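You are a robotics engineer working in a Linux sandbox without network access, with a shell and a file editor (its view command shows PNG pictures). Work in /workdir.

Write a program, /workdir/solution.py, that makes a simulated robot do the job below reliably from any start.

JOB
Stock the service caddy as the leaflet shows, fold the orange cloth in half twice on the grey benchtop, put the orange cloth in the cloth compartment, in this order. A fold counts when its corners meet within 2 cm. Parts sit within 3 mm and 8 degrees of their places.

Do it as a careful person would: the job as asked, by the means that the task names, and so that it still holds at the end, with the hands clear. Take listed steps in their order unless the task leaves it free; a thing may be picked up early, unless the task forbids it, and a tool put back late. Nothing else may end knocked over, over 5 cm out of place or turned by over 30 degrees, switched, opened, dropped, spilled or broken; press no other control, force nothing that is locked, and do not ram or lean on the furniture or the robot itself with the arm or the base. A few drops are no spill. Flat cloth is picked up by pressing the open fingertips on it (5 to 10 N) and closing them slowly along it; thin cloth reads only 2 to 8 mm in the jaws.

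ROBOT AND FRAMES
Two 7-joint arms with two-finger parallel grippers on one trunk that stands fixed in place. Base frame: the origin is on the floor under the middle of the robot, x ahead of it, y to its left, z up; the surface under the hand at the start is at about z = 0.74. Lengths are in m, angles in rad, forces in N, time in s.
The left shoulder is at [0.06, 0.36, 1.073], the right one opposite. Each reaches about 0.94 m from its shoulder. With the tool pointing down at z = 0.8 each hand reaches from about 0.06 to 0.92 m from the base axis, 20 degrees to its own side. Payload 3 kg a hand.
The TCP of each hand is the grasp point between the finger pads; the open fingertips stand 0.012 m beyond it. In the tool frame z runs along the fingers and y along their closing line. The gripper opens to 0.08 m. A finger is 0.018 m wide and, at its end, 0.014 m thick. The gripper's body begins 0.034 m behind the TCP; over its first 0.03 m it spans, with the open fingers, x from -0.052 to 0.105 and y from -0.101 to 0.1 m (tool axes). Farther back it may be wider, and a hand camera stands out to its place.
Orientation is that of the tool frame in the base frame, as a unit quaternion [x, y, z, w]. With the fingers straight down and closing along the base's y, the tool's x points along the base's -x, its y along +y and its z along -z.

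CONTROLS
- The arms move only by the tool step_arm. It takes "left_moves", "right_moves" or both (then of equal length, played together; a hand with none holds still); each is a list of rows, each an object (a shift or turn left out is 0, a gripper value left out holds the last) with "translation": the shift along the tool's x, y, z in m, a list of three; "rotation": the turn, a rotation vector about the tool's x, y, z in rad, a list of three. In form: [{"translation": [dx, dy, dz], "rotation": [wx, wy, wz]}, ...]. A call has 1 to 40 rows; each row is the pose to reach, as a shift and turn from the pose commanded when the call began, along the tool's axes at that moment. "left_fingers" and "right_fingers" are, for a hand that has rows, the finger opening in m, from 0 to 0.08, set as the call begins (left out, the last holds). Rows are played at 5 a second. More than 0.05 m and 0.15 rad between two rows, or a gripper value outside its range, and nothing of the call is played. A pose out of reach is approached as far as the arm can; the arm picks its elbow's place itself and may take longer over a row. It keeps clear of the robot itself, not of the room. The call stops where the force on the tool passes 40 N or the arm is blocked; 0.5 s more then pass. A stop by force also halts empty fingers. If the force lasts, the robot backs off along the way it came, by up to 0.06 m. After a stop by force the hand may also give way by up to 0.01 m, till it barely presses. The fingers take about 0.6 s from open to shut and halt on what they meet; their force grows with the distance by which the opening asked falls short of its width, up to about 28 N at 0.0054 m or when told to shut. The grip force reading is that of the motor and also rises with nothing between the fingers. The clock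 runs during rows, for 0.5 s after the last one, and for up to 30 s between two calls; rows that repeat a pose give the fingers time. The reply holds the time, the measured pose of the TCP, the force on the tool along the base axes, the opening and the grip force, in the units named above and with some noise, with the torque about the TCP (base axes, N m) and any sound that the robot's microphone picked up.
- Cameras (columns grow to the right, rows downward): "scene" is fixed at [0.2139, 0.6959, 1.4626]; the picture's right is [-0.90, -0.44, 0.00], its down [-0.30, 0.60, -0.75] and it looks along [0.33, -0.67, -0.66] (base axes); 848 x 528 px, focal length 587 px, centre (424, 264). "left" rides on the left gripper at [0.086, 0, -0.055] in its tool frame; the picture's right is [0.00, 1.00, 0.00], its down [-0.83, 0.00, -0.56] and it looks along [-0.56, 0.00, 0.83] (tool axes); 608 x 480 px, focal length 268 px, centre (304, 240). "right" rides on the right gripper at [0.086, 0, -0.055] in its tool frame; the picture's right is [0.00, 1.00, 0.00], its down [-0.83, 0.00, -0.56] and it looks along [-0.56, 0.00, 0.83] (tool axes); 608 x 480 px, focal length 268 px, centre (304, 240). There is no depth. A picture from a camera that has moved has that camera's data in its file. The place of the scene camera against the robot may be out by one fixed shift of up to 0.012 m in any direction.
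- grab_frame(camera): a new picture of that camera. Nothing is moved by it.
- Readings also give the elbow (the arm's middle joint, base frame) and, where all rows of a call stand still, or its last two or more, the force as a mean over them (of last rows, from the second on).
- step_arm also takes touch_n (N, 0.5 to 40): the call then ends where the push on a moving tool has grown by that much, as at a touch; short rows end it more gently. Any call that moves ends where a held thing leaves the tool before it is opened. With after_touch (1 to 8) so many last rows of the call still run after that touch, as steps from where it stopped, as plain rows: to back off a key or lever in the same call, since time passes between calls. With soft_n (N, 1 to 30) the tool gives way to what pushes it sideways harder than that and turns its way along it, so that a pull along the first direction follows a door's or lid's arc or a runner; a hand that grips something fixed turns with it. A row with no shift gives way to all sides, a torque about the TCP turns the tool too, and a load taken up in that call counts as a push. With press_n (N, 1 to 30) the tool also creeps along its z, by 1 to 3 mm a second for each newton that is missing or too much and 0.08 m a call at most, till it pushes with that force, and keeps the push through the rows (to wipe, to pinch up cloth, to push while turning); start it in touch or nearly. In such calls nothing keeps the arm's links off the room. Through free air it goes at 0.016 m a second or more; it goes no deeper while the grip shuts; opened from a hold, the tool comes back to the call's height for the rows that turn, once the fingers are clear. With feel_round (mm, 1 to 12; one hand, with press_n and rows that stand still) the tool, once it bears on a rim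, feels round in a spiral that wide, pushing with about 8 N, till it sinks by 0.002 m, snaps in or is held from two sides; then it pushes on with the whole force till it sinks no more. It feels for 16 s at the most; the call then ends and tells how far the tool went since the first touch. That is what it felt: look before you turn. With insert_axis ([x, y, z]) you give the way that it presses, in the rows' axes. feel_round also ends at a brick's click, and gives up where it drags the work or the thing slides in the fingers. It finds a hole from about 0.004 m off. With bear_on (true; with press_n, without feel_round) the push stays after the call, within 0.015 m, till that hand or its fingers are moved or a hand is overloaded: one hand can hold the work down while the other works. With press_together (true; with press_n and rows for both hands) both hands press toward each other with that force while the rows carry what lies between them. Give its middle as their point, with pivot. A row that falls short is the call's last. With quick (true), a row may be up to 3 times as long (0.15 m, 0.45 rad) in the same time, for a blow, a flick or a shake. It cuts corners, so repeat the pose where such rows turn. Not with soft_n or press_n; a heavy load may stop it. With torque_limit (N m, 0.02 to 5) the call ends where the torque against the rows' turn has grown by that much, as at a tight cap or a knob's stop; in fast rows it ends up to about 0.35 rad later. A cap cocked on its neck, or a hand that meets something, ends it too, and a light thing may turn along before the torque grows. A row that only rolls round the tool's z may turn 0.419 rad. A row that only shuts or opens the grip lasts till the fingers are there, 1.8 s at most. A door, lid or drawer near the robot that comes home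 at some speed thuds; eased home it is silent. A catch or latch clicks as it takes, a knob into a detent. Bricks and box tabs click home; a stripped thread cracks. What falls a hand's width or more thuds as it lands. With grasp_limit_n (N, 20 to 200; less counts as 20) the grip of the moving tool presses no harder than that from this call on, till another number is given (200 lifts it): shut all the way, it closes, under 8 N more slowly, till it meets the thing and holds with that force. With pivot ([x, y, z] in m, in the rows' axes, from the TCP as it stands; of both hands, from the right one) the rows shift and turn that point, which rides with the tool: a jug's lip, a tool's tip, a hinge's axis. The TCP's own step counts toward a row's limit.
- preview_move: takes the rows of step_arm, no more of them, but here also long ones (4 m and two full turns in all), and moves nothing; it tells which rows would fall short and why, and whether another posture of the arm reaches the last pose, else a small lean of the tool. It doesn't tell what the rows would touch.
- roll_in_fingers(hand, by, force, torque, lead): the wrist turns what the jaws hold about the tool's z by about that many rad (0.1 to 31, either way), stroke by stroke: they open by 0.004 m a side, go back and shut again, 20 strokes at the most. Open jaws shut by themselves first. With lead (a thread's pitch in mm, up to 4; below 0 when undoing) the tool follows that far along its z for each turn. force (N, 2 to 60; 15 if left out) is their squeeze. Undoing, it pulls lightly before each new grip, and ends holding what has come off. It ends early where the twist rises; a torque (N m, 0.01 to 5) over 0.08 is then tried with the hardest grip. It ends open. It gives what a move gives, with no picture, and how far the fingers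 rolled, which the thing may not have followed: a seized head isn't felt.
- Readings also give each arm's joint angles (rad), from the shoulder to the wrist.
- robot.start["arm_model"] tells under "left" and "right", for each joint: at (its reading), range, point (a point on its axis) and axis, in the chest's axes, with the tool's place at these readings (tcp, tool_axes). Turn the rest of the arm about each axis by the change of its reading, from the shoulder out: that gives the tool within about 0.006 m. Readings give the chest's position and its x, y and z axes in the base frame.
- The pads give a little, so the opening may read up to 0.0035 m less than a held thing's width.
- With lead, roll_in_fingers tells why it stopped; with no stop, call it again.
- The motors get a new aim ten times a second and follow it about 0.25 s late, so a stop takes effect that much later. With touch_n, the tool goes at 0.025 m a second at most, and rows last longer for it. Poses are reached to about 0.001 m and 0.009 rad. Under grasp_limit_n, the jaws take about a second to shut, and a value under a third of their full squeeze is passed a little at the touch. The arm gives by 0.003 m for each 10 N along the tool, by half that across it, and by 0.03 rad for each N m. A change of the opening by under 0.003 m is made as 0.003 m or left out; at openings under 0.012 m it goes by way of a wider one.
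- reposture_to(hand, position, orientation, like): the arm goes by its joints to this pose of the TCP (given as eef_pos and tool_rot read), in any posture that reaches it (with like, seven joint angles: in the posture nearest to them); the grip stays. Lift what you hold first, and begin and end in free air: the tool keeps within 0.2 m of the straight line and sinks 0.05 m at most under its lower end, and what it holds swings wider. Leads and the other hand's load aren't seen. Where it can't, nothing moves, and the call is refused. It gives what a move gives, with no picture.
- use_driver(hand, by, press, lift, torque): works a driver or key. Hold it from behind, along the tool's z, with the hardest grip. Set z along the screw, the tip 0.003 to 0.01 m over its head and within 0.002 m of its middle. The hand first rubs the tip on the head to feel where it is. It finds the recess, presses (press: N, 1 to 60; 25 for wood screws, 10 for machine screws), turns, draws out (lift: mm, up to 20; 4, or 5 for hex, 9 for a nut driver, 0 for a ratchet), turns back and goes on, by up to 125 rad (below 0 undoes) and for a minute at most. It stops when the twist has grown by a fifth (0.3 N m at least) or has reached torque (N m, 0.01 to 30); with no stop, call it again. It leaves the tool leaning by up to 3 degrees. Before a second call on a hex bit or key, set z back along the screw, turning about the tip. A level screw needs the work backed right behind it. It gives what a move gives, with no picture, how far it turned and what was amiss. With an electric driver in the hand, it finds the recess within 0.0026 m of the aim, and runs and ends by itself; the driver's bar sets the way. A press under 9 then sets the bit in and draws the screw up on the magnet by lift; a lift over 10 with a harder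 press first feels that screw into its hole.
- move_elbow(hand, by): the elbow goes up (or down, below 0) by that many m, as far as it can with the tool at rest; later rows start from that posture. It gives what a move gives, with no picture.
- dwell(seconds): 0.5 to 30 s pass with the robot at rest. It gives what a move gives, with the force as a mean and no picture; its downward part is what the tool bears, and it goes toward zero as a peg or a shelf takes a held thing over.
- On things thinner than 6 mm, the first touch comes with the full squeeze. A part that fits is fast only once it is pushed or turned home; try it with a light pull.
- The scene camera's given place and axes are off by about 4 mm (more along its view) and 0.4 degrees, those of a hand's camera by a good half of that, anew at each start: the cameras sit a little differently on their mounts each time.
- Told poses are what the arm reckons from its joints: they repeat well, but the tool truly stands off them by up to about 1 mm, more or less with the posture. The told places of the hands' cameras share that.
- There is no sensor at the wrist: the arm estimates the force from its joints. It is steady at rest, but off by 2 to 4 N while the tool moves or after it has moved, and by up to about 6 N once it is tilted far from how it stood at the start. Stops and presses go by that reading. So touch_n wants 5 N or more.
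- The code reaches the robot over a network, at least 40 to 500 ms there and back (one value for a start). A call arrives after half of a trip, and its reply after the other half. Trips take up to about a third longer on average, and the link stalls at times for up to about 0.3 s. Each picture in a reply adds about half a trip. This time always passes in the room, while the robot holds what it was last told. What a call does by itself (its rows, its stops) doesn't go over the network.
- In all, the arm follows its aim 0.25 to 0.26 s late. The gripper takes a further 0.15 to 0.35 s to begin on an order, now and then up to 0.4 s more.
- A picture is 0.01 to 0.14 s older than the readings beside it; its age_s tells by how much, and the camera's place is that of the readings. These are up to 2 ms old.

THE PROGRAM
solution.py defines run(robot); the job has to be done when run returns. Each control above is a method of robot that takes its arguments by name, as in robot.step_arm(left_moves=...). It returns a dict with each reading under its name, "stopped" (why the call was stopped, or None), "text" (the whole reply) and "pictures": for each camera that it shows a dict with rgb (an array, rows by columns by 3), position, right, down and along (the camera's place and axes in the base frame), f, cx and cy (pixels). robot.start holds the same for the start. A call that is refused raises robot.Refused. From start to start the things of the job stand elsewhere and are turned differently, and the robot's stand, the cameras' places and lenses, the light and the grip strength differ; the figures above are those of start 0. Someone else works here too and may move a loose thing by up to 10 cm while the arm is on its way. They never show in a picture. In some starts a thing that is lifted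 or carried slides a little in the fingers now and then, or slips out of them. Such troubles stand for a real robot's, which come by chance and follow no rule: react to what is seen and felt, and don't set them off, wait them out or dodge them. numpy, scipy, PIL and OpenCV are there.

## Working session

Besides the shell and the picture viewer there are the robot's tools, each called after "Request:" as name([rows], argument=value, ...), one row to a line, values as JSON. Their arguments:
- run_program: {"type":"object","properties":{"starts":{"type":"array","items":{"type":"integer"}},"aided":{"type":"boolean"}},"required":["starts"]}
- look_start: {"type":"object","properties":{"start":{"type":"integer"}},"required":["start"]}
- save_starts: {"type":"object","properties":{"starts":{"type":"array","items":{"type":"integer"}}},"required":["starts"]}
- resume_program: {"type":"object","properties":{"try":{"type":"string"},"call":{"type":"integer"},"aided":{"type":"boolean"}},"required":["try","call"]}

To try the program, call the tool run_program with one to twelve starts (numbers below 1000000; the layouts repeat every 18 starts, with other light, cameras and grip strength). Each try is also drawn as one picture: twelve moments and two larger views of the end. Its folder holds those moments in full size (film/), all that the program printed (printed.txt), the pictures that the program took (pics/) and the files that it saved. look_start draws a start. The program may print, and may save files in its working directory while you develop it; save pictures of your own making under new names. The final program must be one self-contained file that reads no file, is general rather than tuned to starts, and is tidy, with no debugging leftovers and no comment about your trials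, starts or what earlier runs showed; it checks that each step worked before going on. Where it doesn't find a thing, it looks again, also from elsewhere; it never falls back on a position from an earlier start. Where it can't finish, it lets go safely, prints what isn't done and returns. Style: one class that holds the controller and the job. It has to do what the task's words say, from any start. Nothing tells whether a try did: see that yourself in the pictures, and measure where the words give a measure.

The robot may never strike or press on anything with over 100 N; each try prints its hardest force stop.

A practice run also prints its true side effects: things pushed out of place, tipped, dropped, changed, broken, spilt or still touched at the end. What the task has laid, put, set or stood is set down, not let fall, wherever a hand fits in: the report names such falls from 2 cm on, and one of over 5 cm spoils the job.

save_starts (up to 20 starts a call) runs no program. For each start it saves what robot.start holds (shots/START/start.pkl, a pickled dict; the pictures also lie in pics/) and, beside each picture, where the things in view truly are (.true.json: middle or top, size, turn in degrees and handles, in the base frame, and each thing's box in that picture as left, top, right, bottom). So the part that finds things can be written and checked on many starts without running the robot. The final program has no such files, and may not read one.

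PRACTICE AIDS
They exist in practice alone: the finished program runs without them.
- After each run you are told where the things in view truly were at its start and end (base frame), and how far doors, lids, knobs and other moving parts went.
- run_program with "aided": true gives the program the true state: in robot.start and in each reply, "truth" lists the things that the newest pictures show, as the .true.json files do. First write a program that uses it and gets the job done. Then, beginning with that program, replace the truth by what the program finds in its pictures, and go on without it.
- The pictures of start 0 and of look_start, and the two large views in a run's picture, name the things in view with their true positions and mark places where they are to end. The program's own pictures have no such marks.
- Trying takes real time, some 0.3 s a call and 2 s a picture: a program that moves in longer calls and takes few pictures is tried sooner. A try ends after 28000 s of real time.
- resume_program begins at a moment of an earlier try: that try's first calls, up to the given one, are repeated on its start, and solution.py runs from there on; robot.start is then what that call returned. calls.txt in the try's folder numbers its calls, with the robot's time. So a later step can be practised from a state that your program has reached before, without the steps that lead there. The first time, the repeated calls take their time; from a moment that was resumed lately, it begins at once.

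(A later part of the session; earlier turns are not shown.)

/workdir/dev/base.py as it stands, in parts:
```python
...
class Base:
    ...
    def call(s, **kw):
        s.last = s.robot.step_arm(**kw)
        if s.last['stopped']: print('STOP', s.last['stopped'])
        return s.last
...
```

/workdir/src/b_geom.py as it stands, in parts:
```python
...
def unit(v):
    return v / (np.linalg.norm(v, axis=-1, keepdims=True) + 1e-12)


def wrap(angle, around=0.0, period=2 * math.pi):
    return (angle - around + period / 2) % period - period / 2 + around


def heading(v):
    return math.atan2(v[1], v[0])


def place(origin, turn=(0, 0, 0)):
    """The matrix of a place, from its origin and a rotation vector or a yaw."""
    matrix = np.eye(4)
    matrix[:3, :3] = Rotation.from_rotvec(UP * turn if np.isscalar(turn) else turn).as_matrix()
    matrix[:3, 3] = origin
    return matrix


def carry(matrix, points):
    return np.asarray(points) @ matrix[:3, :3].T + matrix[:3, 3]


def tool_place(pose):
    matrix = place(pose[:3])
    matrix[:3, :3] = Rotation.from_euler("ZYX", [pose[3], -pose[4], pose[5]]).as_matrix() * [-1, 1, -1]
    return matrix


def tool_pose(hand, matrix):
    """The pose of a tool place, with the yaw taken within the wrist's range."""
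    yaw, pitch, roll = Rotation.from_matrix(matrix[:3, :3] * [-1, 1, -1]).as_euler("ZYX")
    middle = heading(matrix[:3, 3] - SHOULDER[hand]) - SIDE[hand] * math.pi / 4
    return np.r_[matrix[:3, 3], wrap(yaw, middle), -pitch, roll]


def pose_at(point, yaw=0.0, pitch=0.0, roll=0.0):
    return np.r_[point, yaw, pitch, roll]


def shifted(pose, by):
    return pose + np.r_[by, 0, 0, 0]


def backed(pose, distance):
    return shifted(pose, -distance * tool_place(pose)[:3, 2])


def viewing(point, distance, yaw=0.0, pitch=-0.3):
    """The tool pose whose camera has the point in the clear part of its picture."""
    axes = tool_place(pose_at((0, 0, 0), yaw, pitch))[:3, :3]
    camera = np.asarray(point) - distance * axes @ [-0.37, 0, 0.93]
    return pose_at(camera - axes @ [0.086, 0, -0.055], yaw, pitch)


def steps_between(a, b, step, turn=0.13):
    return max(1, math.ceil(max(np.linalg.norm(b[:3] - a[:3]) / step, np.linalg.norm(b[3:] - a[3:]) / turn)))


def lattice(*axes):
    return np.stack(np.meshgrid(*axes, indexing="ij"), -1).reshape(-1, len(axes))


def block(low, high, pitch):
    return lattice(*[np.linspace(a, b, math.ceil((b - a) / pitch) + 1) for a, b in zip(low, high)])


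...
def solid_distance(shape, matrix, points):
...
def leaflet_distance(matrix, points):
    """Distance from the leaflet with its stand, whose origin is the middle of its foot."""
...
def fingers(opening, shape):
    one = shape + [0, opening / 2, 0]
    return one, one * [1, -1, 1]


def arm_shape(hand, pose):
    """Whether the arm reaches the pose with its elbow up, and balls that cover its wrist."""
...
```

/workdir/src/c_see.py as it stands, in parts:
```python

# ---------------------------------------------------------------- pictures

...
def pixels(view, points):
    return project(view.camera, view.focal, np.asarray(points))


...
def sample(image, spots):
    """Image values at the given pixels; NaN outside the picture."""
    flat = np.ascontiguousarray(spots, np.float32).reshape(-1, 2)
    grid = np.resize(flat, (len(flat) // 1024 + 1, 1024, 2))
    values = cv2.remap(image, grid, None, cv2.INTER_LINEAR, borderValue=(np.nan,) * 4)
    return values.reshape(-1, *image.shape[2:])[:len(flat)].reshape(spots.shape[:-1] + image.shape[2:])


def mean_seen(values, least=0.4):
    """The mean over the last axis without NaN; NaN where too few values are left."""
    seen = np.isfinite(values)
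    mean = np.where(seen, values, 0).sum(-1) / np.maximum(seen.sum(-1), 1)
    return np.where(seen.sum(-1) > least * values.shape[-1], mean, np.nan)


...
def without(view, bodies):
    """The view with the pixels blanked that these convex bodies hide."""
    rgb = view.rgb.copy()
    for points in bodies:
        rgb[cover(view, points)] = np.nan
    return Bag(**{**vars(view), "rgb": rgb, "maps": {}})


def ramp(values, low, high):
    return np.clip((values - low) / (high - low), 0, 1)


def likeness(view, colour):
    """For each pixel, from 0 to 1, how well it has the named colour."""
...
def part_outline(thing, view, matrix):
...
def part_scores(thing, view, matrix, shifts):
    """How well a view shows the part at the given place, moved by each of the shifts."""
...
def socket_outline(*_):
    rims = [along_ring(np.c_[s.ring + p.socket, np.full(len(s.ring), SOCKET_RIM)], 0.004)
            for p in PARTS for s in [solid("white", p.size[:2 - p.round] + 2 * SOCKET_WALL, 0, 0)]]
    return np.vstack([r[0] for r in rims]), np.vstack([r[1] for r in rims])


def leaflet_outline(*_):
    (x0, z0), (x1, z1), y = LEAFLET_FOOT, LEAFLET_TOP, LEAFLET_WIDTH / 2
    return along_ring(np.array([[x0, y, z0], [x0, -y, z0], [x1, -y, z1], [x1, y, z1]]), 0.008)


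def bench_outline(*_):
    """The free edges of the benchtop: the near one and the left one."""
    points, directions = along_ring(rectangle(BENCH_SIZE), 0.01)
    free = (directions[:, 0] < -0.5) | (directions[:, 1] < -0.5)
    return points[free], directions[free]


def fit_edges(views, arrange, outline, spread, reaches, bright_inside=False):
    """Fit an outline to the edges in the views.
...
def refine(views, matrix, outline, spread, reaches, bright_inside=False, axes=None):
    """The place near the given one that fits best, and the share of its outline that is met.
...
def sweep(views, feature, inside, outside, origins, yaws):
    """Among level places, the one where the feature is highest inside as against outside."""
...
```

```bash
cd /workdir; cat > src/d_ctrl.py <<'EOF'


class CaddyJob:
    """The controller of the two arms and the job that it does."""

    def __init__(self, robot):
        self.robot = robot
        self.reading = robot.start
        self.mount = {hand: np.eye(4) for hand in HANDS}
        self.grey = {}
        self.table = BENCH_HEIGHT
        self.bench = self.caddy = self.leaflet = None
        self.places = {}
        self.stocked = set()
        self.held = {hand: None for hand in HANDS}
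        self.heap = np.zeros((0, 3))

    # ------------------------------------------------------------ moving

    def tool(self, hand):
        turn = Rotation.from_quat(self.reading[hand + "_tool_rot"]).as_rotvec()
        return place(self.reading[hand + "_eef_pos"], turn)

    def pose(self, hand):
        return tool_pose(hand, self.tool(hand))

    def opening(self, hand):
        return self.reading[hand + "_grip_width"]

    def rows(self, hand, poses):
        back = np.linalg.inv(self.tool(hand))
        steps = [back @ tool_place(pose) for pose in poses]
        return [{"translation": m[:3, 3].tolist(), "rotation": Rotation.from_matrix(m[:3, :3]).as_rotvec().tolist()}
                for m in steps]

    def move(self, ways, step=0.04, grips=None, **options):
        """Take each hand through its list of poses, together. False if something stopped them."""
        tracks = {hand: [self.pose(hand)] for hand in ways}
        for goals in zip(*ways.values()):
            count = max(steps_between(tracks[hand][-1], goal, step) for hand, goal in zip(ways, goals))
            for hand, goal in zip(ways, goals):
                tracks[hand] += list(np.linspace(tracks[hand][-1], goal, count + 1)[1:])
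        options.update({hand + "_fingers": float(width) for hand, width in (grips or {}).items()})
        tracks = {hand: track[1:] for hand, track in tracks.items()}
        while any(tracks.values()):
            count = 20 if any(abs(t[:40][-1][3] - t[0][3]) > 2.6 for t in tracks.values()) else 40
            moves = {hand + "_moves": self.rows(hand, track[:count]) for hand, track in tracks.items()}
            self.reading = self.robot.step_arm(**moves, **options)
            if self.reading["stopped"]:
                return False
            tracks = {hand: track[count:] for hand, track in tracks.items()}
            if any(t and np.linalg.norm((t[0] - self.pose(hand))[:3]) > 0.048 for hand, t in tracks.items()):
                return False
        return True

    def grip(self, widths, rows=5, **options):
        options.update({hand + "_fingers": float(width) for hand, width in widths.items()})
        self.reading = self.robot.step_arm(**{hand + "_moves": [{}] * rows for hand in widths}, **options)

    def near(self, hand, pose, tolerance=0.004):
        gap = self.pose(hand) - pose
        return np.linalg.norm(gap[:3]) < tolerance and np.linalg.norm(wrap(gap[3:])) < 10 * tolerance

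    def room(self, points, skip=None):
        """How far each point is from the leaflet, the wall and the parts."""
        gaps = [leaflet_distance(self.leaflet, points), BENCH_SIZE[0] / 2 - carry(np.linalg.inv(self.bench), points)[:, 0]]
        for thing in PARTS:
            if thing.name in self.places and thing is not skip:
                gaps += [solid_distance(shape, self.places[thing.name], points) for shape in thing.solids]
        return np.min(gaps, axis=0)

    def clearance(self, hand, poses, opening, skip=None):
        """The least gap between the arm and the room over these poses; -1 if one is out of reach."""
        tips = np.vstack(fingers(opening, np.vstack([PAD, KNUCKLE])))
        if self.held[hand] is not None:
            tips = np.vstack([tips, carry(self.held[hand].matrix, self.held[hand].thing.points[::3])])
        points, radii, lowest = [], [], np.inf
        for pose in poses:
            reached, balls = arm_shape(hand, pose)
            if not reached:
                return -1.0
            matrix = tool_place(pose)
            body = carry(matrix, HAND_BODY)
            points += [carry(matrix, tips), body, balls[:, :3]]
            radii += [np.zeros(len(tips) + len(body)), balls[:, 3]]
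            lowest = min(lowest, body[:, 2].min(), (balls[:, 2] - balls[:, 3]).min())
        return min((self.room(np.vstack(points), skip) - np.concatenate(radii)).min(), lowest - self.table)

    def travel(self, hand, goal, opening=None):
        """Go to a pose in free air, round the leaflet and over everything else."""
        start, held = self.pose(hand), self.held[hand]
        width = max(self.opening(hand), opening or 0)
        cruise = self.table + 0.1 + (held.thing.hold if held else 0)

        def raised(pose, z):
            return shifted(pose, UP * max(0.0, z - pose[2]))

        def drawn_back(pose, x):
            return shifted(pose, [min(0.0, x - pose[0]), 0, 0])

        routes = []
        for z in (cruise, cruise + 0.06):
            a, b = raised(start, z), raised(goal, z)
            routes += [[a, b], [a, np.r_[a[:3], b[3:]], b], [a, np.r_[b[:3], a[3:]], b]]
            for x in self.leaflet[0, 3] - np.array([0.0, 0.06, 0.12]):
                routes.append([a, np.r_[drawn_back(a, x)[:3], a[3:]], drawn_back(b, x), b])
        routes.append([raised(start, self.table + 0.35), raised(goal, self.table + 0.35)])
        wanted = min(0.015, *[self.clearance(hand, [pose], width) - 0.001 for pose in (start, goal)])
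        best, best_route = -np.inf, None
        for route in routes:
            corners = [start] + route + [goal]
            poses = np.vstack([np.linspace(a, b, steps_between(a, b, 0.02, 0.2) + 1)[1:]
                               for a, b in zip(corners, corners[1:])])
            gap = self.clearance(hand, poses, width)
            if gap > best:
                best, best_route = gap, route
            if gap >= max(wanted, 0):
                break
        grips = None if opening is None else {hand: opening}
        self.move({hand: best_route + [goal]}, grips=grips)
        if not self.near(hand, goal) and not self.reading["stopped"]:
            self.move({hand: [goal, goal]})
        return self.near(hand, goal, 0.008)

    def parking(self, hand):
        return pose_at((0.40, SIDE[hand] * 0.40 + self.bench[1, 3], self.table + 0.26))

    def park(self, hand):
        if not self.near(hand, self.parking(hand), 0.03):
            self.travel(hand, self.parking(hand))

    # ------------------------------------------------------------ looking

    def look(self, hand):
        """A picture from a hand, with the benchtop's colour as 1 and the hand itself blanked."""
        shot = self.robot.grab_frame(camera=hand)["pictures"][hand]
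        told = place(shot["position"])
        told[:3, :3] = Rotation.from_matrix(np.c_[shot["right"], shot["down"], shot["along"]]).as_matrix()
        view = Bag(hand=hand, told=told, camera=told @ self.mount[hand], maps={},
                   focal=np.array([shot["f"], shot["cx"] - 0.5, shot["cy"] - 0.5]),
                   rgb=cv2.GaussianBlur(shot["rgb"].astype(np.float32), (0, 0), 0.6))
        own = [points for shape in (PAD, np.vstack([PAD[PAD[:, 2] < 0], KNUCKLE]))
               for points in fingers(self.opening(hand), shape)]
        view = without(view, [carry(self.tool(hand), points) for points in own])
        view.rgb[425:] = np.nan
        if self.bench is None:
            spots = block((0.42, -0.24, self.table), (0.55, 0.16, self.table), 0.01)
        else:
            spots = carry(self.bench, block((-0.27, -0.16, 0), (0.27, 0.4, 0), 0.01))
            spots = spots[leaflet_distance(self.leaflet, spots) > 0.02]
        tones = sample(view.rgb, pixels(view, spots))
        tones = tones[np.isfinite(tones[:, 0])]
        tones = tones[np.ptp(tones, axis=1) < 0.3 * tones.max(1, initial=0)]
        if hand in self.grey:
            relative = tones / self.grey[hand]
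            tones = tones[(np.ptp(relative, axis=1) < 0.12 * relative.max(1, initial=0)) & (relative[:, 1] > 0.5)]
        if len(tones) > 40:
            self.grey[hand] = np.median(tones, axis=0)
        view.rgb /= self.grey.get(hand, np.nanmedian(view.rgb[::8, ::8], axis=(0, 1)))
        return view

    def find_caddy(self, view):
        points, directions = socket_outline()
        inward = np.cross(UP, directions)[::3]
        origins = lattice(np.arange(0.35, 0.72, 0.003), np.arange(-0.62, -0.2, 0.003), [self.table])

        def light(v):
            return cv2.GaussianBlur(v.rgb.mean(2), (0, 0), 1.0)

        floor = np.resize(block((0.094, -0.08, CADDY_FLOOR), (0.1, 0.08, CADDY_FLOOR), 0.01), inward.shape)
        rough, _ = sweep([view], light, points[::3] + 0.0018 * inward, floor, origins[::1], [0.0])
        origins = rough[:3, 3] + block((-0.05, -0.05, 0), (0.05, 0.05, 0), 0.002)
        rough, _ = sweep([view], light, points[::3] + 0.0018 * inward, points[::3] + 0.009 * inward, origins,
                         np.arange(-0.2, 0.21, 0.04))
        return refine([view], rough, socket_outline, (0.005, 0.005, 0, 0, 0, 0.03), (3, 2), True)

    def find_leaflet(self, views):
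        points, directions = leaflet_outline()
        normal = unit(np.array([-LEAFLET_TOP[1], 0, LEAFLET_TOP[0]]))
        inward = np.cross(normal, directions)[::2]

        def warmth(v):
            return cv2.GaussianBlur(4 * np.log((v.rgb[..., 0] + 0.1) / (v.rgb[..., 2] + 0.1)) + v.rgb[..., 1], (0, 0), 1.5)

        origins = lattice(np.arange(0.48, 0.9, 0.006), np.arange(-0.32, 0.15, 0.006), [self.table])
        rough, _ = sweep(views, warmth, points[::2] + 0.007 * inward, points[::2] - 0.007 * inward, origins,
                         np.arange(-0.12, 0.13, 0.03))
        return refine(views, rough, leaflet_outline, (0.01, 0.01, 0, 0, 0, 0.03), (9, 6, 3, 2), True)

    def find_bench(self, views):
        points, directions = bench_outline()
        inward = np.cross(UP, directions)
        expected = carry(self.caddy, [0.0875, 0.278, 0])

        def coolness(v):
            return 4 * np.log((v.rgb[..., 2] + 0.1) / (v.rgb[..., 0] + 0.1)) + v.rgb[..., 1]

        origins = expected + block((-0.1, -0.1, 0), (0.1, 0.1, 0), 0.004)
        rough, _ = sweep(views, coolness, points + 0.004 * inward, points - 0.004 * inward, origins,
                         [heading(self.caddy[:2, 0])])
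        return refine(views, rough, bench_outline, (0.005, 0.005, 0, 0, 0, 0.01), (4, 2), True)

    def calibrate(self, hand, views, with_caddy):
        """Find how the camera sits on its mount, and with it the caddy, from views of the sockets."""
        mount, caddy = self.mount[hand], self.caddy

        def arrange(state, view):
            return (view.told @ mount @ place(state[:3], state[3:6]),
                    place(state[6:9]) @ caddy @ place((0, 0, 0), state[9]))

        spread = np.r_[0.002, 0.002, 0.003, [0.002] * 3, np.array([0.005, 0.005, 0.001, 0.02]) * (with_caddy or 1e-3)]
        state, share = fit_edges(views, arrange, socket_outline, spread, (8, 5, 3, 2, 1.5), True)
        if share > 0.6:
            self.mount[hand] = mount @ place(state[:3], state[3:6])
            self.caddy = arrange(state, views[0])[1]
            self.table = self.bench[2, 3] = self.leaflet[2, 3] = self.caddy[2, 3]
        return share > 0.6

    def survey(self):
        """Find the caddy, the leaflet and the bench, and calibrate both hand cameras."""
        for dx, dy in ((0, 0), (-0.06, -0.06), (0.04, 0.05), (0.04, -0.08)):
            self.move({hand: [np.r_[self.pose(hand)[:2], 1.08, self.pose(hand)[3:]],
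                              pose_at((0.55 + dx, SIDE[hand] * 0.26 - 0.08 + dy, 1.08), 0, -0.15)] for hand in HANDS})
            views = [self.look(hand) for hand in HANDS]
            self.caddy, caddy_share = self.find_caddy(views[1])
            leaflet, leaflet_share = self.find_leaflet(views)
            bench, bench_share = self.find_bench(views)
            if caddy_share > 0.6 and min(leaflet_share, bench_share) > 0.4:
                break
        else:
            raise RuntimeError("the caddy, the leaflet or the bench cannot be made out")
        self.leaflet, self.bench = leaflet, bench
        self.park("left")
        sockets = carry(self.caddy, [0.097, 0, SOCKET_RIM])
        for hand, stands in (("right", ((0.2, 0, -0.35), (0.2, 0, 0.25), (0.19, 1.57, 0.1), (0.19, 2.3, -0.3))),
                             ("left", ((0.3, -1.1, 0.5), (0.24, -1.1, 0.5)))):
            views = []
            for distance, yaw, pitch in stands:
                poses = [viewing(sockets, distance + more, yaw, pitch) for more in np.arange(0, 0.3, 0.02)]
                pose = next((p for p in poses if self.clearance(hand, [p], 0.08) > 0.02), None)
                if pose is not None and self.travel(hand, pose):
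                    views.append(self.look(hand))
            if not self.calibrate(hand, views, hand == "right") and hand == "right":
                raise RuntimeError("the sockets cannot be measured")
            if hand == "right":
                self.park(hand)
EOF
cat > src/e_parts.py <<'EOF'

    # ------------------------------------------------------------ finding the parts

    def in_sight(self, view, point):
        return leaflet_distance(self.leaflet, np.linspace(point, view.camera[:3, 3], 30)).min() > 0.004

    def search(self, thing, views, spots, postures):
        """The best place for a part among the spots and postures, and its score from 0 to 1."""
        best, best_place = 0.0, None
        for posture in postures:
            middle = carry(posture, thing.key.points.mean(0) + UP * 0.25 * (thing.key.top - thing.key.bottom))
            hits = [np.nan_to_num(sample(cv2.dilate(np.nan_to_num(likeness(view, thing.key.colour)), np.ones((5, 5))),
                                         pixels(view, spots + middle))) for view in views]
            left = spots[np.max(hits, axis=0) > 0.5]
            while len(left):
                close = np.abs(left - left[0]).max(1) < 0.05
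                group, left = left[close], left[~close]
                centre = group.mean(0)
                seeing = [view for view in views if self.in_sight(view, centre + middle)]
                if not seeing:
                    continue
                scores = np.stack([part_scores(thing, view, place(centre) @ posture, group - centre) for view in seeing], 1)
                scores = np.nansum(scores, 1) / (np.isfinite(scores).sum(1) + 0.1)
                if scores.max() > best:
                    best, best_place = scores.max(), place(group[scores.argmax()]) @ posture
        return best_place, best

    def standing(self, thing, count=12):
        return [place((0, 0, 0), yaw) for yaw in np.linspace(0, math.pi, 1 if thing.round else count, endpoint=False)]

    def bench_spots(self, pitch):
        half = np.r_[BENCH_SIZE, 0] / 2 + [0.004, 0.004, 0]
        spots = carry(self.bench, block(-half, half, pitch))
        beside = np.abs(carry(np.linalg.inv(self.caddy), spots)[:, :2]) > np.array(CADDY_SIZE[:2]) / 2 + 0.005
        return spots[beside.any(1) & (leaflet_distance(self.leaflet, spots) > 0.005)]

    def cloth_spots(self, views, z):
        """The spots over the bench at which every view that has them shows the cloth."""
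        spots = self.bench_spots(0.006) + UP * z
        shown = np.stack([sample(likeness(view, "orange"), pixels(view, spots)) for view in views], 1)
        spots = spots[np.nan_to_num(mean_seen(shown, 0)) > 0.75]
        for matrix in self.places.values():
            spots = spots[np.linalg.norm((spots - matrix[:3, 3])[:, :2], axis=1) > 0.02]
        return spots

    def scan(self, stands=((-0.2, 0.0), (-0.15, 0.27), (0.02, 0.36))):
        """Look over the bench for the parts that are not stocked yet, and for the cloth."""
        self.park("right")
        views = []
        for spot in stands:
            pose = viewing(carry(self.bench, np.r_[spot, 0]), 0.36, 0, -0.2)
            pose = next((p for p in (pose, shifted(pose, [-0.06, 0, 0]), shifted(pose, [-0.12, 0, 0]))
                         if self.clearance("left", [p], 0.08) > 0.015), None)
            if pose is not None and self.travel("left", pose, 0.08):
                views.append(self.look("left"))
        spots = self.bench_spots(0.003)
        for thing in PARTS:
            if thing.name not in self.stocked:
                matrix, score = self.search(thing, views, spots, self.standing(thing, 6))
                self.places.pop(thing.name, None)
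                if score > 0.4:
                    self.places[thing.name] = refine(views, matrix, lambda v, m: part_outline(thing, v, m),
                                                     (0.002, 0.002, 0, 0, 0, 0 if thing.round else 0.3), (2, 1.5))[0]
        self.heap = self.cloth_spots(views, 0.015)

    def measure(self, thing, view, around, span=0.03):
        """The place of a part that stands near a point, from one close view; None if it is not there."""
        spots = around + block((-span, -span, 0), (span, span, 0), 0.002)
        matrix, score = self.search(thing, [view], spots, self.standing(thing))
        if score < 0.4:
            return None
        matrix, share = refine([view], matrix, lambda v, m: part_outline(thing, v, m),
                               (0.002, 0.002, 0, 0, 0, 0 if thing.round else 0.2), (4, 2.5, 1.5))
        return matrix if share > 0.5 else None

    # ------------------------------------------------------------ moving the parts

    def hover(self, thing, grasp):
        return backed(grasp, thing.height - thing.hold + FINGERTIP + 0.015)

    def grasps(self, thing, hand, matrix, final):
        """Ways to take a standing part, the best first. A final one also suits its socket."""
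        point = carry(matrix, UP * thing.hold)
        natural = 0.6 * heading(point - SHOULDER[hand])
        turns = np.arange(-12, 13) * math.pi / 12 if thing.round else np.arange(-2, 3) * math.pi / 2
        first = natural if thing.round else wrap(heading(matrix[:2, 0]), natural, math.pi)
        found = []
        for turn, pitch in itertools.product(turns, (0,) if final else (0, 0.2, 0.4, 0.6, -0.2, -0.4)):
            across = not thing.round and abs(math.cos(turn)) > 0.5
            if across and final:
                continue
            width = thing.size[int(across or thing.round)]
            pose = pose_at(point, first + turn, pitch)
            for margin in (0.008, 0.004):
                opening = width + 2 * margin
                gap = self.clearance(hand, [pose, self.hover(thing, pose)], opening, thing)
                tips = carry(tool_place(pose), np.vstack(fingers(opening, PAD)))
                to_cloth = np.linalg.norm(tips[:, None, :2] - self.heap[None, :, :2], axis=2).min(initial=1)
                cost = (0.25 * abs(first + turn - natural) + 2 * abs(pitch) + 150 * max(0, 0.014 - gap)
                        + 60 * max(0, 0.012 - to_cloth) + 100 * (0.008 - margin))
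                if gap > (0.004 if final else 0.001):
                    found.append(Bag(hand=hand, pose=pose, opening=opening, width=width, cost=cost, final=final))
                if gap > 0.012 or gap < -0.004:
                    break
        return sorted(found, key=lambda g: g.cost)

    def choose_grasp(self, thing):
        matrix = self.places[thing.name]
        options = self.grasps(thing, "right", matrix, True)[:1]
        if not options or options[0].cost > 1.5:
            for hand in HANDS:
                options += self.grasps(thing, hand, matrix, False)[:1]
        return min(options, key=lambda g: g.cost + 1.5 * (not g.final), default=None)

    def pick(self, thing):
        """Take a part from the bench. Returns the grasp, or None if the part is not in the hand."""
        for _ in range(4):
            grasp = self.choose_grasp(thing)
            if grasp is None:
                return None
            hand, expected = grasp.hand, self.places[thing.name]
            self.park(OTHER[hand])
            if not self.travel(hand, self.hover(thing, grasp.pose), grasp.opening):
                return None
            view = self.look(hand)
            around = np.r_[expected[:2, 3], self.table]
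            matrix = self.measure(thing, view, around)
            if matrix is None:
                matrix = self.measure(thing, view, around, 0.11)
            if matrix is None:
                return None
            self.places[thing.name] = matrix
            turn = 0 if thing.round else wrap(heading(matrix[:2, 0]) - heading(expected[:2, 0]), 0, math.pi)
            grasp.pose = pose_at(carry(matrix, UP * thing.hold), grasp.pose[3] + turn, grasp.pose[4])
            if (np.linalg.norm(matrix[:2, 3] - expected[:2, 3]) < 0.008 and abs(turn) < 0.25
                    and self.clearance(hand, [grasp.pose], grasp.opening, thing) > 0.001):
                break
        else:
            return None
        hover = self.hover(thing, grasp.pose)
        self.move({hand: [hover, backed(hover, -0.01)]}, step=0.01)
        if self.move({hand: [grasp.pose]}, step=0.005, touch_n=10):
            self.grip({hand: 0})
            if abs(self.opening(hand) + 0.0015 - grasp.width) < 0.004:
                in_hand = np.linalg.inv(self.tool(hand)) @ self.places.pop(thing.name)
                in_hand[1, 3] = 0
                self.held[hand] = Bag(thing=thing, matrix=in_hand, width=self.opening(hand), opening=grasp.opening)
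                return grasp
            self.grip({hand: grasp.opening})
        self.move({hand: [hover]}, step=0.02)
        return None

    def still_held(self, hand):
        if self.held[hand] is not None and self.opening(hand) < self.held[hand].width - 0.005:
            self.held[hand] = None
        return self.held[hand] is not None

    def measure_held(self, hand, view):
        """Bring up to date how the held part sits in the fingers."""
        held, tool = self.held[hand], self.tool(hand)
        thing, matrix = held.thing, tool @ held.matrix
        slides = block((-0.009, 0, -0.004), (0.009, 0, 0.024), 0.0015)
        best, start = -np.inf, matrix
        for lean in np.arange(-0.3, 0.31, 0.1):
            leaning = tool @ place((0, 0, 0), (0, lean, 0)) @ held.matrix
            scores = np.nan_to_num(part_scores(thing, view, leaning, slides @ tool[:3, :3].T))
            scores -= 4 * np.linalg.norm(slides, axis=1) + 0.3 * abs(lean)
            if scores.max() > best:
                best, start = scores.max(), place(tool[:3, :3] @ slides[scores.argmax()]) @ leaning
        fits = [refine([view], guess, lambda v, m: part_outline(thing, v, m), spread, reaches, axes=tool)
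                for guess, spread, reaches in ((matrix, (0.0007, 0.0005, 0.0003, 0, 0.005, 0.01), (3, 2, 1.5)),
                                               (start, (0.003, 0.0005, 0.003, 0, 0.08, 0.01), (8, 5, 3, 2, 1.5)))]
        matrix, share = max(fits, key=lambda fit: fit[1] + 0.08 * (fit is fits[0]))
        if share > 0.4:
            held.matrix = np.linalg.inv(tool) @ matrix
        return share > 0.4

    def setting(self, hand, point, yaw):
        """The tool pose with this yaw that has the held part upright on the point."""
        matrix = self.held[hand].matrix
        pose = pose_at((0, 0, 0), yaw, math.atan2(matrix[0, 2], -matrix[2, 2]) * -1)
        return shifted(pose, point - carry(tool_place(pose), matrix[:3, 3]))

    def let_go(self, hand, opening):
        """Open the fingers round a part that stands, and draw them off it."""
        held, pose = self.held[hand], self.pose(hand)
        self.places[held.thing.name] = self.tool(hand) @ held.matrix
        self.grip({hand: opening})
        self.held[hand] = None
        self.move({hand: [self.hover(held.thing, pose)]}, step=0.015)

    def free_spot(self, hand):
        """Where to stand the held part so that the right hand can take it to its socket."""
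        held = self.held[hand]
        spots = self.bench_spots(0.015)
        local = carry(np.linalg.inv(self.bench), spots)
        gaps = np.min([self.room(spots + UP * 0.03), leaflet_distance(self.leaflet, spots) - 0.03,
                       np.linalg.norm(spots[:, None, :2] - self.heap[None, :, :2], axis=2).min(1, initial=1),
                       local[:, 0] + BENCH_SIZE[0] / 2 + 0.01, BENCH_SIZE[1] / 2 - local[:, 1],
                       carry(np.linalg.inv(self.caddy), spots)[:, 1] - CADDY_SIZE[1] / 2], axis=0)
        stretch = np.max([np.linalg.norm((spots - SHOULDER[h])[:, :2], axis=1) for h in (hand, "right")], axis=0)
        merit = np.minimum(gaps, 0.075) - 0.05 * stretch - np.maximum(0, stretch - 0.72)
        for spot in spots[np.argsort(-merit)[:40]]:
            natural = 0.6 * heading(spot - SHOULDER[hand])
            for turn in (0, 0.5, -0.5, 1, -1):
                pose = self.setting(hand, spot, natural + turn)
                if (self.clearance(hand, [pose, shifted(pose, UP * 0.03)], held.opening) > 0.01
                        and self.grasps(held.thing, "right", tool_place(pose) @ held.matrix, True)):
                    return spot, pose[3]
        return spots[merit.argmax()], 0.0

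    def set_aside(self, hand):
        """Stand the held part on a free spot of the bench."""
        held = self.held[hand]
        spot, yaw = self.free_spot(hand)
        self.travel(hand, shifted(self.setting(hand, spot, yaw), UP * 0.03))
        if self.still_held(hand):
            self.measure_held(hand, self.look(hand))
            pose = self.setting(hand, spot, yaw)
            self.move({hand: [shifted(pose, UP * 0.008)]}, step=0.015)
            self.move({hand: [shifted(pose, UP * -0.001)]}, step=0.003, touch_n=6)
        if self.still_held(hand):
            self.let_go(hand, held.opening)

    def socket(self, thing, caddy):
        return caddy @ place(np.r_[thing.socket, CADDY_FLOOR])

    def socket_yaw(self, thing):
        """The yaw of the right hand that has the most room at the part's socket."""
        held, goal = self.held["right"], self.socket(thing, self.caddy)
        if thing.round:
            yaws = np.arange(-3, 9) * math.pi / 8
        else:
            skew = heading((tool_place(pose_at((0, 0, 0))) @ held.matrix)[:2, 0])
            yaws = wrap(heading(goal[:2, 0]) - skew, math.pi / 2, math.pi) + np.array([0, -math.pi])

        def merit(yaw):
            pose = self.setting("right", goal[:3, 3], yaw)
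            gap = self.clearance("right", [pose, shifted(pose, UP * 0.025)], held.width + 0.009)
            return min(gap, 0.009) - 0.001 * abs(yaw - math.pi / 2)

        return max(yaws, key=merit)

    def find_sockets(self, view, hidden=()):
        """The caddy's place as this view shows it, and the share of its rims that is met."""
        bodies = [carry(self.places[p.name], p.points) for p in PARTS if p.name in self.stocked]
        return refine([without(view, bodies + list(hidden))], self.caddy, socket_outline,
                      (0.001, 0.001, 0.0003, 0, 0, 0.002), (5, 3, 1.5), True)

    def insert(self, thing):
        """Put the part that the right hand holds into its socket."""
        hand, depth = "right", SOCKET_RIM - CADDY_FLOOR
        yaw, caddy = self.socket_yaw(thing), self.caddy
        self.travel(hand, shifted(self.setting(hand, self.socket(thing, caddy)[:3, 3], yaw), UP * (depth + 0.03)))
        for nudge in ((0, 0), (0, 0), (0.002, 0), (-0.002, 0), (0, 0.002), (0, -0.002)):
            if not self.still_held(hand):
                return
            view = self.look(hand)
            self.measure_held(hand, view)
            seen, share = self.find_sockets(view, [carry(self.tool(hand) @ self.held[hand].matrix, thing.points)])
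            caddy = seen if share > 0.5 else caddy
            home = self.setting(hand, carry(self.socket(thing, caddy), np.r_[nudge, 0]), yaw)
            self.move({hand: [shifted(home, UP * (depth + 0.004))] * 2}, step=0.015)
            self.move({hand: [shifted(home, UP * -0.001)]}, step=0.004, touch_n=9)
            if self.still_held(hand) and self.pose(hand)[2] < home[2] + 0.006:
                self.let_go(hand, self.held[hand].width + 0.009)
                return
            self.move({hand: [shifted(self.pose(hand), UP * 0.015)]}, step=0.01)
        if self.still_held(hand):
            self.set_aside(hand)

    def seated(self, thing):
        """Whether the right hand's camera shows the part home in its socket."""
        view, goal = self.look("right"), self.socket(thing, self.caddy)
        matrix, share = refine([view], goal, lambda v, m: part_outline(thing, v, m),
                               (0.001, 0.001, 0.001, 0, 0, 0), (4, 2, 1.5))
        score = part_scores(thing, view, matrix, np.zeros((1, 3)))[0]
        return score > 0.2 and np.linalg.norm(matrix[:3, 3] - goal[:3, 3]) < 0.003

    def stock(self, thing):
        for _ in range(7):
            if thing.name not in self.places:
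                self.scan()
            if thing.name not in self.places:
                continue
            grasp = self.pick(thing)
            if grasp is None:
                self.places.pop(thing.name, None)
            elif not grasp.final:
                self.set_aside(grasp.hand)
            else:
                self.insert(thing)
                if self.seated(thing):
                    self.places[thing.name] = self.socket(thing, self.caddy)
                    self.stocked.add(thing.name)
                    return
        raise RuntimeError(f"the {thing.name} could not be stocked")
EOF
cat > src/z_run.py <<'EOF'

    # ------------------------------------------------------------ the job

    def run(self):
        self.survey()
        self.scan()
        for thing in PARTS:
            self.stock(thing)


def run(robot):
    CaddyJob(robot).run()
EOF
cat > dev/build.sh <<'EOF'
#!/bin/bash
cat /workdir/src/*.py > /workdir/dev/job.py
EOF
chmod +x dev/build.sh; dev/build.sh
cat > dev/harness.py <<'EOF'
"""dev harness: logs calls, truth comparisons, and saves views"""
import sys, time, pickle, traceback, os, functools
import numpy as np
import job as J
from job import *
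np.set_printoptions(precision=4, suppress=True, linewidth=200)
class Spy:
    def __init__(s, robot, log): s.r = robot; s.start = robot.start; s.Refused = robot.Refused; s.truth = {}; s.log = log; s.n = 0; s.t = 0; s.take(robot.start)
    def take(s, r):
        for t in r.get('truth') or []: s.truth[t['name']] = t
        s.t = r.get('t', s.t)
    def __getattr__(s, name):
        def f(**kw):
            r = getattr(s.r, name)(**kw); s.take(r); s.n += 1
            if name == 'step_arm':
                hs = [h for h in HANDS if h + '_moves' in kw]
                extra = {k: (round(v, 4) if isinstance(v, float) else v) for k, v in kw.items() if 'moves' not in k}
                s.log(f"  . {len(kw[hs[0] + '_moves'])}r", *[f"{h[0]}{r[h + '_eef_pos']} w{r[h + '_grip_width']} F{r[h + '_force']}" for h in hs], extra or '', ('STOP ' + r['stopped'][:110]) if r['stopped'] else '', [f'{k}:{v}' for k, v in r.items() if 'sound' in k or 'heard' in k or 'short' in k] or '')
            return r
        return f
def short(v):
    if isinstance(v, np.ndarray):
        if v.shape == (4, 4): return f"[{v[:3, 3]} yaw {np.degrees(heading(v[:2, 0])):.1f} tilt {np.degrees(np.arccos(np.clip(v[2, 2], -1, 1))):.1f}]"
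        return str(v.round(4).tolist()) if v.size <= 16 else f'arr{v.shape}'
    if isinstance(v, Bag):
        if hasattr(v, 'name'): return v.name.split()[0]
        if hasattr(v, 'rgb'): return 'view'
        return '{' + ' '.join(f'{k}={short(x)}' for k, x in vars(v).items()) + '}'
    if isinstance(v, (tuple, list)): return '(' + ', '.join(short(x) for x in v[:8]) + ')'
    if isinstance(v, dict): return '{' + ', '.join(f'{k}:{short(x)}' for k, x in v.items()) + '}'
    if isinstance(v, (float, np.floating)): return f'{v:.4f}'
    return 'fn' if callable(v) else str(v)
QUIET = set('tool pose opening rows move grip near room clearance parking park look in_sight standing bench_spots hover grasps still_held setting socket run cloth_spots'.split())
def make(robot, quiet=()):
    f = open('log.txt', 'w'); t0 = time.time()
    def log(*a): print(f'{spy.n:4d} {spy.t:6.1f}', *a, file=f, flush=True)
    spy = Spy(robot, log); job = J.CaddyJob(spy); job.log = log; job.spy = spy
    def wrapm(name):
        m = getattr(job, name)
        def g(*a, **k):
            if name in ('stock', 'pick', 'insert', 'set_aside', 'scan'): log('>>', name, *[short(x) for x in a])
            c = time.process_time(); r = m(*a, **k); c = time.process_time() - c
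            x = ''
            th = a[0] if a and isinstance(a[0], Bag) and hasattr(a[0], 'name') else None
            if name == 'measure_held' and job.held[a[0]]:
                h = job.held[a[0]]; M = job.tool(a[0]) @ h.matrix; T = spy.truth.get(h.thing.name)
                x = f"inhand {h.matrix[:3, 3]} lean {h.matrix[0, 2]:.3f}" + (f" ERR {1000 * (carry(M, UP * h.thing.height / 2) - T['centre']).round(4)} ttilt {T['tilt']}" if T else '')
            if name == 'measure' and r is not None and th.name in spy.truth:
                T = spy.truth[th.name]; x = f"ERR {1000 * (r[:2, 3] - T['centre'][:2]).round(4)} " + ('' if th.round else f"{wrap(np.degrees(heading(r[:2, 0])) + 90 - T['yaw'], 0, 180):.1f}")
            if name == 'seated' and th.name in spy.truth:
                T = spy.truth[th.name]; x = f"TRUE off {1000 * (T['centre'] - carry(job.socket(th, job.caddy), UP * th.height / 2)).round(4)} yaw {T['yaw']} tilt {T['tilt']}"
            if name == 'calibrate': x = f"{1000 * job.mount[a[0]][:3, 3]} {1000 * Rotation.from_matrix(job.mount[a[0]][:3, :3]).as_rotvec()} caddy {short(job.caddy)}"
            if name == 'scan': x = {n.split()[0]: ((1000 * (m_[:2, 3] - spy.truth[n]['centre'][:2])).round(1).tolist() if n in spy.truth else m_[:2, 3]) for n, m_ in job.places.items()}
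            log(name, *[short(v) for v in a], '->', short(r), x, f'cpu {c:.1f}' if c > 1 else '')
            return r
        setattr(job, name, g)
    for name, v in vars(J.CaddyJob).items():
        if callable(v) and not name.startswith('_') and name not in QUIET and name not in quiet: wrapm(name)
    for fn in ('refine',):
        orig = getattr(J, fn)
        def g(*a, orig=orig, **k):
            r = orig(*a, **k); log('    refine', short(r)); return r
        setattr(J, fn, g)
    look = job.look
    def lk(hand):
        v = look(hand); log('  look', hand)
        os.makedirs('views', exist_ok=True)
        st = {k: x for k, x in vars(job).items() if not callable(x) and k not in ('robot', 'spy')}
        st['reading'] = {k: x for k, x in job.reading.items() if k not in ('pictures', 'text')}
        pickle.dump((Bag(**{**vars(v), 'rgb': v.rgb.astype(np.float16)}), st, dict(spy.truth)), open(f'views/{spy.n:04d}.pkl', 'wb'))
        return v
    job.look = lk
    return job
def guard(job, fn):
    t = time.time()
    try: fn(); print('OK', round(time.time() - t))
    except Exception as e:
        job.log(traceback.format_exc()); print('EXC', repr(e)[:200])
def load(path):
    v, st, truth = pickle.load(open(path, 'rb')); v.rgb = v.rgb.astype(np.float32); v.maps = {}
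    job = J.CaddyJob(Bag(start=None)); vars(job).update(st)
    for h in job.held.values():
        if h is not None: h.thing = next(p for p in PARTS if p.name == h.thing.name)
    return v, job, truth
EOF
cat > solution.py <<'EOF'
import sys
sys.path.insert(0, '/workdir/dev')
from harness import *
def run(robot):
    job = make(robot)
    guard(job, job.run)
EOF
df -h /workdir | tail -1
cat > dev/t1.py <<'EOF'
import pickle, json, time, glob
from harness import *
class R:
    def __init__(s,st): s.start=st
    def grab_frame(s,camera): return s.start
for i in range(18):
    st=pickle.load(open(f'shots/{i}/start.pkl','rb')); T={}
    for f in glob.glob(f'shots/{i}/pics/*.true.json'):
        for t in json.load(open(f))['things']: T[t['name']]=t
    j=CaddyJob(R(st)); t=time.time(); vs=[j.look(h) for h in HANDS]
    j.caddy,s=j.find_caddy(vs[1]); L,sl=j.find_leaflet(vs); B,sb=j.find_bench(vs)
    print(i,(j.caddy[:2,3]-T['service caddy']['centre'][:2]).round(3),round(s,2),(L[:2,3]-T['service caddy leaflet']['centre'][:2]).round(3),round(np.degrees(heading(L[:2,0]))-90-T['service caddy leaflet']['yaw'],1),round(sl,2),(B[:2,3]-T['grey benchtop']['top'][:2]).round(3),round(sb,2),round(time.time()-t,1), [arm_shape(h,j.pose(h))[0] for h in HANDS])
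EOF
python3 dev/t1.py
```

```text
/dev/vda        252G  1.6G   80G   2% /
0 [ 0.021 -0.028] 0.19 [-0.095 -0.001] 0.3 0.69 [0.082 0.004] 0.28 1.1 [True, True]
1 [ 0.018 -0.028] 0.19 [-0.094 -0.   ] 0.8 0.6 [-0.012  0.009] 0.71 1.0 [True, True]
2 [ 0.022 -0.029] 0.14 [-0.095  0.   ] 0.5 0.8 [0.06  0.006] 0.19 1.0 [True, True]
3 [ 0.024 -0.031] 0.1 [-0.091  0.002] -0.1 0.99 [0.097 0.01 ] 0.35 1.0 [True, True]
4 [ 0.021 -0.031] 0.11 [-0.093  0.002] -0.2 0.64 [0.07 0.01] 0.24 1.1 [True, True]
5 [ 0.022 -0.015] 0.12 [-0.097 -0.001] -0.1 0.69 [-0.078 -0.116] 0.21 1.0 [True, True]
6 [ 0.022 -0.016] 0.15 [-0.096 -0.002] 0.5 0.58 [0.046 0.007] 0.62 1.0 [True, True]
7 [ 0.022 -0.027] 0.17 [-0.094 -0.002] 0.2 0.81 [0.065 0.011] 0.12 1.0 [True, True]
8 [ 0.023 -0.026] 0.18 [-0.099  0.005] 0.1 0.48 [0.092 0.017] 0.09 1.0 [True, True]
9 [ 0.014 -0.022] 0.16 [-0.097 -0.002] -0.0 0.76 [-0.014  0.006] 0.81 1.0 [True, True]
10 [ 0.023 -0.059] 0.12 [-0.094 -0.005] -0.0 0.52 [0.046 0.007] 0.55 1.0 [True, True]
11 [ 0.021 -0.029] 0.13 [-0.096 -0.   ] 0.5 0.91 [0.094 0.014] 0.11 1.1 [True, True]
12 [ 0.02 -0.02] 0.15 [-0.095  0.001] 0.3 0.95 [0.101 0.009] 0.28 1.0 [True, True]
13 [ 0.022 -0.027] 0.24 [-0.093 -0.003] -0.2 0.9 [-0.01   0.005] 0.83 1.1 [True, True]
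14 [ 0.023 -0.059] 0.13 [-0.094 -0.003] -0.7 0.94 [0.014 0.009] 0.39 1.1 [True, True]
15 [ 0.022 -0.02 ] 0.18 [-0.092  0.   ] -0.5 0.81 [-0.085 -0.118] 0.0 1.1 [True, True]
16 [ 0.024 -0.047] 0.23 [-0.092  0.001] 0.1 0.73 [-0.007  0.012] 0.71 1.0 [True, True]
17 [ 0.024 -0.053] 0.14 [-0.096 -0.211] -1.5 0.62 [0.021 0.011] 0.61 1.0 [True, True]
```

```bash
cd /workdir; python3 - <<'EOF'
s=open('src/d_ctrl.py').read()
a=s.index("        inward = np.cross(UP, directions)[::3]"); b=s.index("        return refine([view], rough, socket_outline")
s=s[:a]+'''        rims, holes = [(points + inset * np.cross(UP, directions))[::3] for inset in (0.0018, 0.009)]

        def light_on_dark(v):
            light = np.nan_to_num(v.rgb.mean(2), nan=1.0)
            floor = cv2.morphologyEx(light, cv2.MORPH_OPEN, np.ones((9, 9)))
            return cv2.GaussianBlur((light - floor) * ramp(floor, 0.8, 0.55), (0, 0), 1.0) + 0 * v.rgb[..., 0]

        origins = lattice(np.arange(0.35, 0.72, 0.003), np.arange(-0.62, -0.2, 0.003), [self.table])
        rough, _ = sweep([view], light_on_dark, rims, holes, origins, [0.0])
        origins = rough[:3, 3] + block((-0.06, -0.06, 0), (0.06, 0.06, 0), 0.002)
        rough, _ = sweep([view], light_on_dark, rims, holes, origins, np.arange(-0.2, 0.21, 0.04))
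'''+s[b:]
open('src/d_ctrl.py','w').write(s)
EOF
dev/build.sh; python3 dev/t1.py
cat > solution.py <<'EOF'
import sys
sys.path.insert(0, '/workdir/dev')
from harness import *
def run(robot):
    job = make(robot)
    guard(job, lambda: (job.survey(), job.scan()))
EOF
```

```text
0 [ 0.    -0.001] 0.88 [-0.095 -0.001] 0.3 0.69 [0.096 0.003] 0.29 1.2 [True, True]
1 [-0.003  0.002] 0.95 [-0.094 -0.   ] 0.8 0.6 [-0.012  0.008] 0.87 1.1 [True, True]
2 [ 0.001 -0.001] 0.84 [-0.095  0.   ] 0.5 0.8 [0.055 0.006] 0.27 1.2 [True, True]
3 [ 0.003 -0.003] 0.85 [-0.091  0.002] -0.1 0.99 [0.103 0.009] 0.36 1.1 [True, True]
4 [ 0.001 -0.003] 0.94 [-0.093  0.002] -0.2 0.64 [0.101 0.009] 0.33 1.2 [True, True]
5 [0.002 0.003] 0.85 [-0.097 -0.001] -0.1 0.69 [-0.099 -0.096] 0.23 1.1 [True, True]
6 [ 0.001 -0.001] 0.6 [-0.096 -0.002] 0.5 0.58 [0.046 0.007] 0.57 1.1 [True, True]
7 [-0.    -0.001] 0.51 [-0.094 -0.002] 0.2 0.81 [0.075 0.01 ] 0.33 1.2 [True, True]
8 [0.001 0.006] 0.99 [-0.099  0.005] 0.1 0.48 [0.095 0.011] 0.32 1.2 [True, True]
9 [-0.006 -0.002] 0.47 [-0.097 -0.002] -0.0 0.76 [-0.014  0.006] 0.83 1.1 [True, True]
10 [-0.    -0.002] 0.69 [-0.094 -0.005] -0.0 0.52 [0.046 0.007] 0.55 1.2 [True, True]
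11 [-0.001  0.001] 0.94 [-0.096 -0.   ] 0.5 0.91 [-0.102 -0.103] 0.06 1.2 [True, True]
12 [-0.001 -0.   ] 0.74 [-0.095  0.001] 0.3 0.95 [0.102 0.008] 0.29 1.1 [True, True]
13 [0.002 0.001] 1.0 [-0.093 -0.003] -0.2 0.9 [-0.01   0.005] 0.83 1.1 [True, True]
14 [0.001 0.   ] 1.0 [-0.094 -0.003] -0.7 0.94 [0.017 0.009] 0.4 1.1 [True, True]
15 [ 0.003 -0.   ] 1.0 [-0.092  0.   ] -0.5 0.81 [-0.097 -0.101] 0.08 1.1 [True, True]
16 [0.002 0.003] 0.63 [-0.092  0.001] 0.1 0.73 [-0.007  0.012] 0.71 1.2 [True, True]
17 [0.002 0.004] 0.99 [-0.096 -0.211] -1.5 0.62 [0.048 0.01 ] 0.49 1.1 [True, True]
```

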